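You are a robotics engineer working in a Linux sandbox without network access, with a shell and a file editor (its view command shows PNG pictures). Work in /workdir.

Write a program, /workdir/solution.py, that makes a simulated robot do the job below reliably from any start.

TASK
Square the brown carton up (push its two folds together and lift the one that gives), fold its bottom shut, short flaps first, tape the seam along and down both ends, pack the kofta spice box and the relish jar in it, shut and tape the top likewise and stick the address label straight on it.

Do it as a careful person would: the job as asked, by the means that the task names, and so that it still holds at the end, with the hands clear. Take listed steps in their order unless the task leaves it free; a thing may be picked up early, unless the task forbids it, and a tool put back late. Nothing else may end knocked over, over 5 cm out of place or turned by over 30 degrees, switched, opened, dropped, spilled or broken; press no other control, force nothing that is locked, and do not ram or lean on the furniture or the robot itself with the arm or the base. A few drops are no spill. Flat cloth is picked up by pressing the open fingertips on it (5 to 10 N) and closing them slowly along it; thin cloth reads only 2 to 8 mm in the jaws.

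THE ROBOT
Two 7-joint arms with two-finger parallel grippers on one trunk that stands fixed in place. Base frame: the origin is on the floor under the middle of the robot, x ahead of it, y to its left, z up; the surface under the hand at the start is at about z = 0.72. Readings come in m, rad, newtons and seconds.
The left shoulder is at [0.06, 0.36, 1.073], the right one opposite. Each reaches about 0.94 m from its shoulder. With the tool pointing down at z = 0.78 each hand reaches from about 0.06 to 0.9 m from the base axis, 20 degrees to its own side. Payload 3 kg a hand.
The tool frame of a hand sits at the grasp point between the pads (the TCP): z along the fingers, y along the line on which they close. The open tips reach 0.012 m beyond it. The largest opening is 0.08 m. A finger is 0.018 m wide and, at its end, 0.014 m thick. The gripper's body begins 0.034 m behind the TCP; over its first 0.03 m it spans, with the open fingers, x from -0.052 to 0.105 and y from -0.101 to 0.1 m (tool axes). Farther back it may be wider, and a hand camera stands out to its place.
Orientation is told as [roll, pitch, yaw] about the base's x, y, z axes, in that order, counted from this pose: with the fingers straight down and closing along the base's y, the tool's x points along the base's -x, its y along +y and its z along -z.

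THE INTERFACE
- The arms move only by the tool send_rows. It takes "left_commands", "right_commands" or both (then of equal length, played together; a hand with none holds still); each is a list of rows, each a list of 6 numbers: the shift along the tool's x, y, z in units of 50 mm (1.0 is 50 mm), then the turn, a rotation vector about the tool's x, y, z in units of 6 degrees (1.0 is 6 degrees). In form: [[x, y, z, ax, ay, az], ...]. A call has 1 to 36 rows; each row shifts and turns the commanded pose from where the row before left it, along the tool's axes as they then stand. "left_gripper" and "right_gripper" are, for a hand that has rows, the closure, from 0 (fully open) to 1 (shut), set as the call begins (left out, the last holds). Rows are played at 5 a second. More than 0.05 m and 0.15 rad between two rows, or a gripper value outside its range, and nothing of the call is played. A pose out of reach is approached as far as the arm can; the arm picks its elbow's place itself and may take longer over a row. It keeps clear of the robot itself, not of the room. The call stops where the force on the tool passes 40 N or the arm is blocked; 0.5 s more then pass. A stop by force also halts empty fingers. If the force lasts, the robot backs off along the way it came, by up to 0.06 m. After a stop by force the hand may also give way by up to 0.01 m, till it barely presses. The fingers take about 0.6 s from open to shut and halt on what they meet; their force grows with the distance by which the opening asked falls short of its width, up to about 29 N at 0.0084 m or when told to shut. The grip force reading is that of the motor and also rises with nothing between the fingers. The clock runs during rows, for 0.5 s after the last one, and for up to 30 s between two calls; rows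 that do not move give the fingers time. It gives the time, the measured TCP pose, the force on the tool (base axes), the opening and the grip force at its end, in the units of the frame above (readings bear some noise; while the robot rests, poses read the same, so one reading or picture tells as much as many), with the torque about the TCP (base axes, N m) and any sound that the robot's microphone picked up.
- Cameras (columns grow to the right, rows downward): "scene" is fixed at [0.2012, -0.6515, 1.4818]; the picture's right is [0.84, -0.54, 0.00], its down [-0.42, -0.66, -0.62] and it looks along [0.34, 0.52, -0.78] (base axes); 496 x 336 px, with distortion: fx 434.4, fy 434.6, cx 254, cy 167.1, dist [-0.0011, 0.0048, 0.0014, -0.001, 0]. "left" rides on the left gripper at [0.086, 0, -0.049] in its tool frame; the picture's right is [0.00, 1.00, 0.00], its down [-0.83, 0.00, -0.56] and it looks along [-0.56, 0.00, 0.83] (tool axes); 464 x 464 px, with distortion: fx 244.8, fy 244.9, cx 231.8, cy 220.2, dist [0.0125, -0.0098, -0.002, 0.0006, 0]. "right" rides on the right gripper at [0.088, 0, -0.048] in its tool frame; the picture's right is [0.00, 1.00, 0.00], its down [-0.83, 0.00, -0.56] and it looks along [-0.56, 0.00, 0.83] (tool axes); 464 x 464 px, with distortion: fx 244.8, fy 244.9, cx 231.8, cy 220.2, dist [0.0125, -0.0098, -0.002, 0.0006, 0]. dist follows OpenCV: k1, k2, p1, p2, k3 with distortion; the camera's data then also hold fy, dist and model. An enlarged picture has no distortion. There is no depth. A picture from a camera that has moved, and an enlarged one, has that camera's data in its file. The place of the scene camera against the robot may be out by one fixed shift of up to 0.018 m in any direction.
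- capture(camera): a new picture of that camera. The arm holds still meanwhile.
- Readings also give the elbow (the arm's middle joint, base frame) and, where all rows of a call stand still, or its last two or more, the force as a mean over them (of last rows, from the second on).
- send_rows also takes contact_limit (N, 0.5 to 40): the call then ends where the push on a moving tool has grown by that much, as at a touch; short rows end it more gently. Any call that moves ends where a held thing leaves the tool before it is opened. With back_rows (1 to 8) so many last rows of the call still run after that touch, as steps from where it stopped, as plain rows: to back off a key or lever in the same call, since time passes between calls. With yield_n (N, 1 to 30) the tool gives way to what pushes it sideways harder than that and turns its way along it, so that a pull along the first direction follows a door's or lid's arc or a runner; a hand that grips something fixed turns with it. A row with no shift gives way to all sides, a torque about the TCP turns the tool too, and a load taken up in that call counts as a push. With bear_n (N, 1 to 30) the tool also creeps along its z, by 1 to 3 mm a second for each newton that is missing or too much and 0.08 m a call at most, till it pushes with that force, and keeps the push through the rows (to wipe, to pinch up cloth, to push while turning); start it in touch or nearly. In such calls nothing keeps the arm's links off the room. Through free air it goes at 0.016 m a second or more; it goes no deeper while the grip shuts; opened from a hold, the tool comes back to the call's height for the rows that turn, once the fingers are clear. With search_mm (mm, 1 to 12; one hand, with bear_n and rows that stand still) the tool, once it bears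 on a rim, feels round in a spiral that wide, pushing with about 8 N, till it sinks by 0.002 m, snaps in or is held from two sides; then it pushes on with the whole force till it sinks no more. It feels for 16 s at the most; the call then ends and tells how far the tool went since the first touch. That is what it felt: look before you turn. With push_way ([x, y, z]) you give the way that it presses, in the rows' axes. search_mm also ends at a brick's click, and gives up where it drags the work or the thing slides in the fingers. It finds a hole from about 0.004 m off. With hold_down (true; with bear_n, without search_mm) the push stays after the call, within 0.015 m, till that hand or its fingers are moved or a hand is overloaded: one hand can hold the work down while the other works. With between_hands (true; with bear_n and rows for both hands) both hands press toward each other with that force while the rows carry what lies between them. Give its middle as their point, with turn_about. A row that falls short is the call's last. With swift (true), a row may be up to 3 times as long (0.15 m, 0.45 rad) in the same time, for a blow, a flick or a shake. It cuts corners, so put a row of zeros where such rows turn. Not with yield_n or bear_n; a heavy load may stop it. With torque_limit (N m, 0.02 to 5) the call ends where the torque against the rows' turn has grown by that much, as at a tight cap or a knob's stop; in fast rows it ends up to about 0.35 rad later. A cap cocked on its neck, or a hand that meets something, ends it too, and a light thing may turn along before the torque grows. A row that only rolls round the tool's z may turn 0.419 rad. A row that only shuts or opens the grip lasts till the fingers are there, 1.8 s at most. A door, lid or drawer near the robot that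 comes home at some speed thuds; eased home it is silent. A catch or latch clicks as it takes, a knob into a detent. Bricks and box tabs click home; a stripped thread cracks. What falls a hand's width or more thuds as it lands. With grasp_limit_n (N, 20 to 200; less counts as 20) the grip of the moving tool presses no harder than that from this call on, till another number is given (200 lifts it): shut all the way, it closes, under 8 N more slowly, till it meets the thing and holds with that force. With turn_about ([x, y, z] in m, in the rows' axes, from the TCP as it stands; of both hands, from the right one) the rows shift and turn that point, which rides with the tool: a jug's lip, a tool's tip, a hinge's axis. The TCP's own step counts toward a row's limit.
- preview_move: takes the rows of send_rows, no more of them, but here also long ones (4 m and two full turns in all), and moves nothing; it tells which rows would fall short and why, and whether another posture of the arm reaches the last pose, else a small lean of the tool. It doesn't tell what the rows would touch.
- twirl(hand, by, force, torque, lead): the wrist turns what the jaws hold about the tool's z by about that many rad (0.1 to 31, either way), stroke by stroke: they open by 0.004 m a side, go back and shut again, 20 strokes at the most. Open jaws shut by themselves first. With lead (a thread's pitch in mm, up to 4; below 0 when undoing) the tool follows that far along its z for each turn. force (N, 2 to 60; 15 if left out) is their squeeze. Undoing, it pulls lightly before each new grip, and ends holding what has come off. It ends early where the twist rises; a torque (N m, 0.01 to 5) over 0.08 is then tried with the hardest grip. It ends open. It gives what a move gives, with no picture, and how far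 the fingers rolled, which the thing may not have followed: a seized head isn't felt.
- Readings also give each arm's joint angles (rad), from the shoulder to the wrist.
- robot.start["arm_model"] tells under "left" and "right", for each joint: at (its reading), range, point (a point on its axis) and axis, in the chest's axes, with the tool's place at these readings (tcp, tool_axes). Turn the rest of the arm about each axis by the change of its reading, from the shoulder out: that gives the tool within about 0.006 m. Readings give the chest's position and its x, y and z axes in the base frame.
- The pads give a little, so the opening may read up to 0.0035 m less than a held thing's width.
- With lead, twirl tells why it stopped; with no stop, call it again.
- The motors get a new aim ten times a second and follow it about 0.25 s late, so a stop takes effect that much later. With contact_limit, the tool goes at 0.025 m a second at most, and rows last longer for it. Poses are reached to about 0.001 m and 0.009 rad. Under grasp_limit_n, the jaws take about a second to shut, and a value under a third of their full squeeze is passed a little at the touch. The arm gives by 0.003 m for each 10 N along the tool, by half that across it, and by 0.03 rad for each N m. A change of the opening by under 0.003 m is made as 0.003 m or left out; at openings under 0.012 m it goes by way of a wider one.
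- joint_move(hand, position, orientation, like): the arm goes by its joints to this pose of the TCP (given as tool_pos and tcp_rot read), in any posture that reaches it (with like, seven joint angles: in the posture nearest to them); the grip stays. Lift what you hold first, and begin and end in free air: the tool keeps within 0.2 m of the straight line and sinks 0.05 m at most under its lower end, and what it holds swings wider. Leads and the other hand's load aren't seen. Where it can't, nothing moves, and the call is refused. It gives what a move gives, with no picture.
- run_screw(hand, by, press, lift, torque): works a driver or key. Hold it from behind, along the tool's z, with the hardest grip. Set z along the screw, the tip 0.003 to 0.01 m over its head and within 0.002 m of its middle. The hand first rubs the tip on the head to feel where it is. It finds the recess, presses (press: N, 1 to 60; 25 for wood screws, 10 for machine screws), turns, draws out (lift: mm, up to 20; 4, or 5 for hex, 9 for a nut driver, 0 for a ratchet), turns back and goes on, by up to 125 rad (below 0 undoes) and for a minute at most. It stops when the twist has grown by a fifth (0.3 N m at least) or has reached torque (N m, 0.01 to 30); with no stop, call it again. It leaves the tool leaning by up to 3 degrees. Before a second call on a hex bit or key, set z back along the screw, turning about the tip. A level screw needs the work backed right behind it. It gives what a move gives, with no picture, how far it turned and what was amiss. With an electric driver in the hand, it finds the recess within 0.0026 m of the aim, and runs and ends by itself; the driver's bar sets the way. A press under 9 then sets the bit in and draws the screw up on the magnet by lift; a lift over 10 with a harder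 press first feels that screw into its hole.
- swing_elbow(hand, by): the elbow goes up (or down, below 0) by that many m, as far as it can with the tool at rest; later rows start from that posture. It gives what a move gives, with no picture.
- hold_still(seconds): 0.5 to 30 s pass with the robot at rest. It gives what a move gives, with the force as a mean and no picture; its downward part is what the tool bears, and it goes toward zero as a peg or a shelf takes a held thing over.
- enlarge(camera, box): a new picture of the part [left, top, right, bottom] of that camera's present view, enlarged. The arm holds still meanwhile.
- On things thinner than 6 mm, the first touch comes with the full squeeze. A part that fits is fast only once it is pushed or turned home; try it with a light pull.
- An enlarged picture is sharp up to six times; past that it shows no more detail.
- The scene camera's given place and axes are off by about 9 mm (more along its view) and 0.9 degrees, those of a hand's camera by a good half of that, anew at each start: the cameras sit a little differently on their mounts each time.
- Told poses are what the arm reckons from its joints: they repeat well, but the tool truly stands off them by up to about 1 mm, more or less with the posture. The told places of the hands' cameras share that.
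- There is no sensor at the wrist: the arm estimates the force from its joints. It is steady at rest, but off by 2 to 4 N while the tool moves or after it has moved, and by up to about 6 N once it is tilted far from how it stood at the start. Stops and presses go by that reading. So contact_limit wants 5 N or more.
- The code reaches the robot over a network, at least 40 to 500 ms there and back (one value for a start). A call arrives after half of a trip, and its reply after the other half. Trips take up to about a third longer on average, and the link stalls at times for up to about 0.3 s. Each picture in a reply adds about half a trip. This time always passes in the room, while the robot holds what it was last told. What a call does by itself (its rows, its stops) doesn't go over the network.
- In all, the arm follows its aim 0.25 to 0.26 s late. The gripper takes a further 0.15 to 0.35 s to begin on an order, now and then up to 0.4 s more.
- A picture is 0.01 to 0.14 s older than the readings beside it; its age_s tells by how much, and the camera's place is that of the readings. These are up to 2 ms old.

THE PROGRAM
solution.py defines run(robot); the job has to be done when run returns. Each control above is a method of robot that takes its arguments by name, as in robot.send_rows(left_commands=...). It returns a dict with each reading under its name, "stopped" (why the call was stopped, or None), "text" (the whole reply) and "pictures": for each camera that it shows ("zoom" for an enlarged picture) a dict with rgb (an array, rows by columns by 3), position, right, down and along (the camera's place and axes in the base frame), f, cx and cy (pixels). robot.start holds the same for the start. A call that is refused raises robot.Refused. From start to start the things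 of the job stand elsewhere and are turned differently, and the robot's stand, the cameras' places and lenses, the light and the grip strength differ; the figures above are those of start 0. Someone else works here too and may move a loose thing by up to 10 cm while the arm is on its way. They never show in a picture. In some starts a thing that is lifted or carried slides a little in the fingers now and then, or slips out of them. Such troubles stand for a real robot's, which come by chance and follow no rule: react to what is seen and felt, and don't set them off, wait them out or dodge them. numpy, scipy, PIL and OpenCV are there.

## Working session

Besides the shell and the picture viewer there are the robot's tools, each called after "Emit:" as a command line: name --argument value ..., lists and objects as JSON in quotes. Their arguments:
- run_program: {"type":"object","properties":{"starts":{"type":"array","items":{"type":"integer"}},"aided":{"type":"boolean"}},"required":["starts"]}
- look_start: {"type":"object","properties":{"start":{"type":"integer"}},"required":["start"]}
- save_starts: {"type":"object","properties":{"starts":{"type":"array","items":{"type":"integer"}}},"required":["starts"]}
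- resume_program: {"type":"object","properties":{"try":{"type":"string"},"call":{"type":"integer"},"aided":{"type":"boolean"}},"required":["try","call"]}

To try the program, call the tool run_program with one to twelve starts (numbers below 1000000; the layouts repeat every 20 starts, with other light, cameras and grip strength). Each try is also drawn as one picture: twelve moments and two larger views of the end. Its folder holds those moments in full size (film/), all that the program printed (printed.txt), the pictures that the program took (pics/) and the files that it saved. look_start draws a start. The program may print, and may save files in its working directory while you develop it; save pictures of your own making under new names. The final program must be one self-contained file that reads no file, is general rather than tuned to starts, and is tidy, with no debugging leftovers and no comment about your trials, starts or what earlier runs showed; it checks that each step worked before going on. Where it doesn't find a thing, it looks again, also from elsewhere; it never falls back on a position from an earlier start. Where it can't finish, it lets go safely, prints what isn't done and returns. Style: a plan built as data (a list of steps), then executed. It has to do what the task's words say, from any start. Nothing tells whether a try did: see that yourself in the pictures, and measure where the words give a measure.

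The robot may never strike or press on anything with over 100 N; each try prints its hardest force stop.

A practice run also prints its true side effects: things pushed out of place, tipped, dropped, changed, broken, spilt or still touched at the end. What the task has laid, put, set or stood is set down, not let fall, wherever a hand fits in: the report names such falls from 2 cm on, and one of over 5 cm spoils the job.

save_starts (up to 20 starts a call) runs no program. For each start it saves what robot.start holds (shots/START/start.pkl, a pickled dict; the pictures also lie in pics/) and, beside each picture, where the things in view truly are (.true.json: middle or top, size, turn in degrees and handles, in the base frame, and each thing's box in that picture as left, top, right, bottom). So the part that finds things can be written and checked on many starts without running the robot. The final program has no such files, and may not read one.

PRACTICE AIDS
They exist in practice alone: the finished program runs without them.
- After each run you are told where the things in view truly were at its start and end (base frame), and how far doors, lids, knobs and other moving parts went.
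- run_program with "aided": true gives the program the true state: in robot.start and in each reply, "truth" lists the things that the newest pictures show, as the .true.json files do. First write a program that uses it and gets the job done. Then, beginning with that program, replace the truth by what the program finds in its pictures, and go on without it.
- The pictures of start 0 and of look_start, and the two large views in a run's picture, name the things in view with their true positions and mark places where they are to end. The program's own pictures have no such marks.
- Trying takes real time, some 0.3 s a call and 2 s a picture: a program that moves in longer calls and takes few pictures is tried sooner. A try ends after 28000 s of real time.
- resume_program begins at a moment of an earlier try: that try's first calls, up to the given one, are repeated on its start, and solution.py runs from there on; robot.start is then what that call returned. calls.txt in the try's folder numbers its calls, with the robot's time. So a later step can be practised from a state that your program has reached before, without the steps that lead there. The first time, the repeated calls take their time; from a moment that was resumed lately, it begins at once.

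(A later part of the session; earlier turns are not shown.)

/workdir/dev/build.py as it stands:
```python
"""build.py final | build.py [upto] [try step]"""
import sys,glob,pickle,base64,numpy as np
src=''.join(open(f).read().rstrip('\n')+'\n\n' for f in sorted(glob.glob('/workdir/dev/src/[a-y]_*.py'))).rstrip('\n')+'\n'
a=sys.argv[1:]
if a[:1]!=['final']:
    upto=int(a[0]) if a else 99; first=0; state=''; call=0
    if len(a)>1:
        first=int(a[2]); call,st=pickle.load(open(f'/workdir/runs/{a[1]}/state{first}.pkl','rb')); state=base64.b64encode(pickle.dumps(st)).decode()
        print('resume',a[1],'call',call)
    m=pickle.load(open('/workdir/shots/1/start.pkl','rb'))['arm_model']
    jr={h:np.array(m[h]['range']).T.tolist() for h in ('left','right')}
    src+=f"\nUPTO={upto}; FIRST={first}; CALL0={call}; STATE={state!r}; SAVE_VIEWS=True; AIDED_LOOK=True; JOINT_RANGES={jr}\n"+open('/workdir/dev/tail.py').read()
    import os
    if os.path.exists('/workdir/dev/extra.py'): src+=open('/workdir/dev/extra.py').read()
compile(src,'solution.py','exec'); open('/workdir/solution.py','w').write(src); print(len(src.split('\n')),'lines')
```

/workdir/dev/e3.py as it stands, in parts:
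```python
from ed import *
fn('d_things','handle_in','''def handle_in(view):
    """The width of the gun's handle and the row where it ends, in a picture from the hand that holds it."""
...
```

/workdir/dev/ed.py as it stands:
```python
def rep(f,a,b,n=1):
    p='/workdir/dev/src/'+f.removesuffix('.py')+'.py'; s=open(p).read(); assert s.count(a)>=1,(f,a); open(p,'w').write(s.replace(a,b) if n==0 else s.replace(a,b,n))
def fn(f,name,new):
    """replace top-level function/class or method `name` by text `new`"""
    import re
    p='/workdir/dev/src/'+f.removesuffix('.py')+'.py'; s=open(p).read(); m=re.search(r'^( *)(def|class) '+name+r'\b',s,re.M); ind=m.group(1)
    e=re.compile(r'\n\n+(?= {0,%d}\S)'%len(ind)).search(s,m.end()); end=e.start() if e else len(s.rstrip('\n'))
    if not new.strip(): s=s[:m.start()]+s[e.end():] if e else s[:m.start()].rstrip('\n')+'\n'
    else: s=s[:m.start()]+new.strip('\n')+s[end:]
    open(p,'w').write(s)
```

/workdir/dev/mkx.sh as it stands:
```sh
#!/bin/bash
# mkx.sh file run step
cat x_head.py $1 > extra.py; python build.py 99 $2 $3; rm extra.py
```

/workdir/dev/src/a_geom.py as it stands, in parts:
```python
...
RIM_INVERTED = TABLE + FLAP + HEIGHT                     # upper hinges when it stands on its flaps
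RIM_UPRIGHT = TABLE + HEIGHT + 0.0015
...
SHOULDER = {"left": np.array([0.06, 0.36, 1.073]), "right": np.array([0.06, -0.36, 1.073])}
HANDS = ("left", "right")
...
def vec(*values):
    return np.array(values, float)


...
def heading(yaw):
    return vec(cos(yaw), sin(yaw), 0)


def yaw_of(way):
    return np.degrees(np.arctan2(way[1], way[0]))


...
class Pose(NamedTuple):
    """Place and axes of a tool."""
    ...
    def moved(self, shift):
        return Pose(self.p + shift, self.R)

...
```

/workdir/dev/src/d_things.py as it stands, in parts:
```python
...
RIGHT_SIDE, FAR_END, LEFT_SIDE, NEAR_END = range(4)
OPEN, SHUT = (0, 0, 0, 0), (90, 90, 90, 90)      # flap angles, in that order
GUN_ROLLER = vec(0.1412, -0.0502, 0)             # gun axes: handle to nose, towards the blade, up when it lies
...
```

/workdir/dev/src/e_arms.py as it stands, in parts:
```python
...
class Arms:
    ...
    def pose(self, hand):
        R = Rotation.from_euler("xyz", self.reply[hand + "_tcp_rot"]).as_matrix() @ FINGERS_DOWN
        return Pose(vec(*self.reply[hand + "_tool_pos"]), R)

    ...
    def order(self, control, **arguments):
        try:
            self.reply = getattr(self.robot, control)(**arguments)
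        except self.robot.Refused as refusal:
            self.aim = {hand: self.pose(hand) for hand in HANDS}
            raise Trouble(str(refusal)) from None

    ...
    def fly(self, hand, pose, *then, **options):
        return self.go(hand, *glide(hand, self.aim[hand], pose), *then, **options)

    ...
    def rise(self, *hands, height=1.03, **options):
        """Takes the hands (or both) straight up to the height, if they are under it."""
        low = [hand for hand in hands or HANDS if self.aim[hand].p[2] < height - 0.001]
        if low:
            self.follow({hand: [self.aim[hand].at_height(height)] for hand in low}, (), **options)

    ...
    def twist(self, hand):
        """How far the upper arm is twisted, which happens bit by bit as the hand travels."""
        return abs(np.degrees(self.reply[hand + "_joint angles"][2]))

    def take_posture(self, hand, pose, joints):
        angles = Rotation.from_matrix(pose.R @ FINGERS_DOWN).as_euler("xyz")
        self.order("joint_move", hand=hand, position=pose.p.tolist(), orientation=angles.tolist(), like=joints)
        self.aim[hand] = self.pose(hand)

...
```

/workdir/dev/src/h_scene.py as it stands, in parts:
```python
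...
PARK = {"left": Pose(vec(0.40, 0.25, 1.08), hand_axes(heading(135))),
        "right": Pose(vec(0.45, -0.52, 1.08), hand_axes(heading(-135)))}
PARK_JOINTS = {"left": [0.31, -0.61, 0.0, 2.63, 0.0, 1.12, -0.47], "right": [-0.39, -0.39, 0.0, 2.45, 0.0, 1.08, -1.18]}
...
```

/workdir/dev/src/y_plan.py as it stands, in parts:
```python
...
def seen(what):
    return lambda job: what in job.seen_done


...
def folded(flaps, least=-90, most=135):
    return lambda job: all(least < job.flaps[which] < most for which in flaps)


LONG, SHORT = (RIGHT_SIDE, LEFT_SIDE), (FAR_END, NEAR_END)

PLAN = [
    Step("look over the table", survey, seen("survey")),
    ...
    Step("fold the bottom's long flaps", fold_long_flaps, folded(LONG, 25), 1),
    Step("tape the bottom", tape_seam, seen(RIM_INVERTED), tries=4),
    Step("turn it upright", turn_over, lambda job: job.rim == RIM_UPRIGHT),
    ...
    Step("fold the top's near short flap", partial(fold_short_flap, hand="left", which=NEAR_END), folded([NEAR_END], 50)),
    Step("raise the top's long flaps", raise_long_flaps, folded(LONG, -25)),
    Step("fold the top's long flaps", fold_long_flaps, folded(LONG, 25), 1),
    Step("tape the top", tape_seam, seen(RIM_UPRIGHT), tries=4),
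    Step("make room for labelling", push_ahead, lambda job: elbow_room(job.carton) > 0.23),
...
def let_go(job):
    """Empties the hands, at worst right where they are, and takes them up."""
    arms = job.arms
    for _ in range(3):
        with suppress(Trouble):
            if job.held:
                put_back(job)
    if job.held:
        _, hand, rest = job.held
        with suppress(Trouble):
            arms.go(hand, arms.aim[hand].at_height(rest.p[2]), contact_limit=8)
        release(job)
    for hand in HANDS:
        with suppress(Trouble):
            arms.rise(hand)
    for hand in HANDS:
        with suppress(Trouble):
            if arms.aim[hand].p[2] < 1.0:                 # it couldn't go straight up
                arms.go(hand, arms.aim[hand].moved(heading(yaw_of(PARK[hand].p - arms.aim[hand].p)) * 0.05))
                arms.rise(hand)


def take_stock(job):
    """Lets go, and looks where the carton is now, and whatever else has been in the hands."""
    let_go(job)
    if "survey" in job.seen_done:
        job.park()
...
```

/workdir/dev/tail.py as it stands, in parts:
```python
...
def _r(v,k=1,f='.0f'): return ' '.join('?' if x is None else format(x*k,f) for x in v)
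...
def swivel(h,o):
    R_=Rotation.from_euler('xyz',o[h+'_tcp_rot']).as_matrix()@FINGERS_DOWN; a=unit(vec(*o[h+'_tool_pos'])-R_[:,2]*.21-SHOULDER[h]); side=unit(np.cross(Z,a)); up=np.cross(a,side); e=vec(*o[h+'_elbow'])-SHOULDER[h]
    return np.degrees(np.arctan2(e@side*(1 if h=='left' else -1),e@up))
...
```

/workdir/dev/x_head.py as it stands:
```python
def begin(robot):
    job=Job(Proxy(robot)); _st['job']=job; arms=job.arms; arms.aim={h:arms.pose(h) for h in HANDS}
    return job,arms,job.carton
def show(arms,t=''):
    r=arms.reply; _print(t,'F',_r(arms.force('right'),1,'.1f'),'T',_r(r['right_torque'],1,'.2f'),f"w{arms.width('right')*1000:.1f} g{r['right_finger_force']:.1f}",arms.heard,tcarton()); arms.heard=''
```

```bash
cd /workdir/dev && cat > x1.py <<'E'
def run(robot):
    job,arms,carton=begin(robot)
    def st(t): _print(t,_r(arms.reply['left_joint angles'],1,'.2f'),f"e{swivel('left',arms.reply):.0f}",_r(arms.pose('left').p,1000),arms.reply['time'])
    st('start')
    arms.rise(); st('risen')
    arms.fly('left',PARK['left']); st('park')
    arms.fly('left',PARK['left'].moved(vec(.11,-.035,0))); st('hub')
    try: arms.order('swing_elbow',hand='left',by=0.2); st('swung')
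    except Trouble as t: _print(t)
    try: arms.take_posture('left',PARK['left'],PARK_JOINTS['left']); st('posture')
    except Trouble as t: _print(t)
E
./mkx.sh x1.py 086_start0 20
```

```text
resume 086_start0 call 325
2063 lines
```

Emit:
resume_program --try "086_start0" --call 325 --aided true

```text
start 0: the program ran to its end; ended at 748 s after 5 calls; force stops 0; side effects: kit label is still touched; picture: runs/090_start0/film.png
truly, at the start (base frame, m): brown carton middle [0.537, -0.161, 0.722], turned -117.0 degrees; kofta spice box middle [0.514, 0.195, 0.74], turned -170.0 degrees; brown carton inside top [0.497, -0.141, 0.798], turned -117.0 degrees; relish jar middle [0.473, 0.052, 0.752], turned 155.0 degrees; address label middle [0.633, 0.122, 0.795], turned -118.0 degrees; brown carton back wall middle [0.469, -0.295, 0.731], turned to 178.0 degrees (shut 90.0, open 0.0); brown carton back bottom flap middle [0.389, -0.254, 0.731], turned to 0.0 degrees (shut 90.0, open 0.0); brown carton front bottom flap middle [0.458, -0.121, 0.722], turned to 0.0 degrees (shut 90.0, open 0.0); brown carton left wall middle [0.553, -0.13, 0.728], turned to 2.0 degrees (shut 90.0, open 0.0); brown carton left bottom flap middle [0.477, -0.091, 0.728], turned to 0.0 degrees (shut 90.0, open 0.0); brown carton right wall middle [0.452, -0.326, 0.724], turned to 2.0 degrees (shut 90.0, open 0.0); brown carton right bottom flap middle [0.377, -0.287, 0.724], turned to -0.0 degrees (shut 90.0, open 0.0); brown carton back top flap middle [0.548, -0.335, 0.731], turned to 0.0 degrees (shut 90.0, open 0.0); brown carton front top flap middle [0.616, -0.202, 0.722], turned to 0.0 degrees (shut 90.0, open 0.0); brown carton left top flap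 middle [0.628, -0.169, 0.728], turned to 0.0 degrees (shut 90.0, open 0.0); brown carton right top flap middle [0.528, -0.365, 0.724], turned to -0.0 degrees (shut 90.0, open 0.0)
truly, at the end (base frame, m): brown carton middle [0.49, -0.117, 0.772], turned 19.0 degrees; address label middle [0.401, 0.25, 1.022], turned -45.0 degrees; red tape gun middle [0.566, -0.646, 0.749], turned 37.0 degrees; brown carton back top flap middle [0.532, -0.224, 0.823], turned to 90.3 degrees (shut 90.0, open 0.0); brown carton left top flap middle [0.448, -0.212, 0.819], turned to 90.0 degrees (shut 90.0, open 0.0); brown carton back wall middle [0.545, -0.26, 0.772], turned to 91.7 degrees (shut 90.0, open 0.0); brown carton left wall middle [0.412, -0.226, 0.772], turned to 88.3 degrees (shut 90.0, open 0.0); label feeder middle [0.656, 0.11, 0.757], turned -118.0 degrees
truly, parts that move: brown carton back wall turns from 90 (shut) to 0 (open) degrees: 178 at the start, 91.7 to 178 on the way, 91.7 at the end; brown carton back bottom flap turns from 90 (shut) to 0 (open) degrees: 0 at the start, 0 to 0 on the way, 0 at the end; brown carton front bottom flap turns from 90 (shut) to 0 (open) degrees: 0 at the start, 0 to 90 on the way, 90 at the end; brown carton left wall turns from 90 (shut) to 0 (open) degrees: 2 at the start, 2 to 88.3 on the way, 88.3 at the end; brown carton left bottom flap turns from 90 (shut) to 0 (open) degrees: 0 at the start, 0 to 0 on the way, 0 at the end; brown carton right wall turns from 90 (shut) to 0 (open) degrees: 2 at the start, 2 to 88.3 on the way, 88.3 at the end; brown carton right bottom flap turns from 90 (shut) to 0 (open) degrees: -0 at the start, -0 to -0 on the way, -0 at the end; brown carton back top flap turns from 90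 (shut) to 0 (open) degrees: 0 at the start, 0 to 90.3 on the way, 90.3 at the end
start 1.99 0.99 -1.46 2.55 2.40 0.76 -3.23 e-58 543 168 922 733.6
risen 2.20 0.89 -1.78 2.56 2.02 0.69 -3.02 e-51 543 168 1030 734.9
park 2.26 1.13 -2.21 2.56 0.82 1.52 -1.20 e-58 400 250 1080 738.7
hub 1.97 0.92 -1.94 2.23 0.85 1.43 -1.13 e-54 510 215 1080 740.9
swung 2.61 0.33 -2.35 2.29 0.27 1.10 -0.68 e-15 510 215 1080 742.8
posture 0.31 -0.61 0.00 2.63 -0.00 1.12 -0.47 e-0 400 250 1080 748.1
```

```bash
cd /workdir/dev && python - <<'E'
from ed import *
rep('h_scene','''        for hand in HANDS:
            if self.arms.twist(hand) > 25 or np.linalg.norm(self.arms.aim[hand].p - PARK[hand].p) > 0.02:
                self.arms.take_posture(hand, PARK[hand], PARK_JOINTS[hand])
''','''        for hand in HANDS:
            if self.arms.twist(hand) > 25 or np.linalg.norm(self.arms.aim[hand].p - PARK[hand].p) > 0.02:
                with suppress(Trouble):
                    self.untwist(hand)

    def untwist(self, hand):
        try:
            self.arms.take_posture(hand, PARK[hand], PARK_JOINTS[hand])
        except Trouble:                            # it is easier from where the upper arm stands upright
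            upright = SHOULDER[hand] + heading(yaw_of(PARK[hand].p - SHOULDER[hand])) * 0.47
            self.arms.fly(hand, Pose(upright, PARK[hand].R))
            self.arms.lift_elbow(hand, 0.2)
            self.arms.take_posture(hand, PARK[hand], PARK_JOINTS[hand])
''')
rep('e_arms','''    def take_posture(self''','''    def lift_elbow(self, hand, height):
        with suppress(Trouble):
            self.order("swing_elbow", hand=hand, by=height)

    def take_posture(self''')
rep('m_close','''    with suppress(Trouble):
        arms.order("swing_elbow", hand="right", by=0.1)
''','''    arms.lift_elbow("right", 0.1)
''')
rep('y_plan','tape_seam, seen(RIM_INVERTED), tries=4','tape_seam, seen(RIM_INVERTED), tries=7')
rep('y_plan','tape_seam, seen(RIM_UPRIGHT), tries=4','tape_seam, seen(RIM_UPRIGHT), tries=7')
rep('y_plan','''raise_long_flaps, folded(LONG, -25)),''','''raise_long_flaps, ready_to_shut, 5),''')
rep('y_plan','''LONG, SHORT = (RIGHT_SIDE, LEFT_SIDE), (FAR_END, NEAR_END)

''','')
rep('y_plan','''PLAN = [''','''def ready_to_shut(job):
    return folded(LONG, -25)(job) and (folded(SHORT, 45)(job) or job.flaps[list(LONG)].max() > 25)


PLAN = [''')
rep('d_things','''OPEN, SHUT = ''','''LONG, SHORT = (RIGHT_SIDE, LEFT_SIDE), (FAR_END, NEAR_END)
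OPEN, SHUT = ''')
E
sed -n 1,40p src/y_plan.py; grep -n "GUN_GRIP =" src/*; python build.py; cat sm.py | head -40
```

```text
# ---------------------------------------------------------------- the plan

class Step(NamedTuple):
    name: str
    action: Callable
    done: Callable          # tells from the latest pictures whether the step has worked
    back: int = 0           # how many earlier steps are checked again before another try
    tries: int = 3


def seen(what):
    return lambda job: what in job.seen_done


def at_spot(job, spot, shift, twist):
    return job.carton.distance(job.spots[spot]) < shift and abs(job.carton.yaw - job.spots[spot].yaw) < twist


def folded(flaps, least=-90, most=135):
    return lambda job: all(least < job.flaps[which] < most for which in flaps)


def ready_to_shut(job):
    return folded(LONG, -25)(job) and (folded(SHORT, 45)(job) or job.flaps[list(LONG)].max() > 25)


PLAN = [
    Step("look over the table", survey, seen("survey")),
    Step("make room", clear_room, room_is_clear, tries=6),
    Step("lay the flat carton clear", slide_flat, lambda job: job.shear > 6 or at_spot(job, "square", 0.008, 4), 1, 5),
    Step("square the carton up", square_up, lambda job: job.shear > 60, 2, 4),
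    Step("stand it bottom up", stand_up, lambda job: job.rim, 1),
    Step("fold the bottom's short flaps", fold_short_flaps_together, folded(SHORT, 50)),
    Step("turn it for taping", turn_to_work, lambda job: at_spot(job, "work", 0.015, 6) or folded(LONG, 20)(job)),
    Step("fold the bottom's long flaps", fold_long_flaps, folded(LONG, 25), 1),
    Step("tape the bottom", tape_seam, seen(RIM_INVERTED), tries=7),
    Step("turn it upright", turn_over, lambda job: job.rim == RIM_UPRIGHT),
    Step("spread the top open", splay_long_flaps, folded(LONG, most=-42)),
    Step("pack the spice box", partial(pack, name="box", side=1), seen("box"), tries=5),
src/f_poses.py:5:GUN_GRIP = Pose(vec(-0.032, -0.0172, -0.003), FINGERS_DOWN)      # the hand, in the gun's axes
2063 lines
"""sm.py RUN [-v]: one paragraph per start of a batch"""
import sys,glob,re,os
pat=sys.argv[1] if len(sys.argv)>1 and sys.argv[1][0]!='-' else sorted(os.path.basename(d)[:3] for d in glob.glob('/workdir/runs/*_start*'))[-1]
for d in sorted(glob.glob(f'/workdir/runs/{pat}_start*'),key=lambda d:int(d.split('start')[1])):
    if not os.path.exists(d+'/log.txt'): print(d,'no log'); continue
    L=open(d+'/log.txt').read().split('\n'); k=-1; out=[]; jm={}; fm={}; st=''; ends={}
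    for l in L:
        if l.startswith('== '): k=int(l.split()[1])
        m=re.match(r'(\d+) (\d+)s (\S*)',l); w=m and m.group(3).split('<')[0]
        if m:
            for h,f,j in re.findall(r'\|([LR]) \S+ \S+ \S+ F (\S+ \S+ \S+) w\S+ e\S+( j\d:\S+)?',l):
                if j and float(j.split(':')[1])<.04: jm[(k,h,j[1:3])]=w
                F=sum(float(x)**2 for x in f.split())**.5
                if F>(36 if k==3 else 26): fm[(k,h)]=max(fm.get((k,h),(0,)),(round(F),w))
            if 'STOP' in l and 'as much as was' not in l: out.append(f'{k}/{m.group(1)} {w} STOP '+l.split('hand): ')[-1][:45])
            if 'reach' in l: out.append(f'{k}/{m.group(1)} {w} reach')
            if 'thud' in l: out.append(f'{k}/{m.group(1)} {w} thud')
            for s in re.findall(r'\*(\w+) (\S+ \S+ \S+ y\S+ t\S+)',l):
                if not (s[0] in('jar','box') and k>(10 if s[0]=='box' else 11) or s[0]=='label' and k>=18): out.append(f'{k}/{m.group(1)} {w} *{s[0]} {s[1]}')
        if l.startswith('!!'): out.append(f'{k} '+l[12:110])
        if l.startswith('   cpu'): ends[k]=l.split('| ')[-1]
    print(os.path.basename(d),'last',k,'|',ends.get(max(ends),'') if ends else '')
    if '-v' in sys.argv: print('    '+' / '.join(f"{a}:{re.sub(r'^c \S+ \S+ \S+ y\S+ t\S+ ','',b)}" for a,b in ends.items() if a in (3,4,5,7,8,10,13,14,15,16,17)))
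    for o in out[:14]: print('    ',o)
    if jm or fm: print('     limits',' '.join(f'{a}{b}{c}@{w}' for (a,b,c),w in jm.items()),'forces',' '.join(f'{a}{b}{v[0]}@{v[1]}' for (a,b),v in fm.items()))
```

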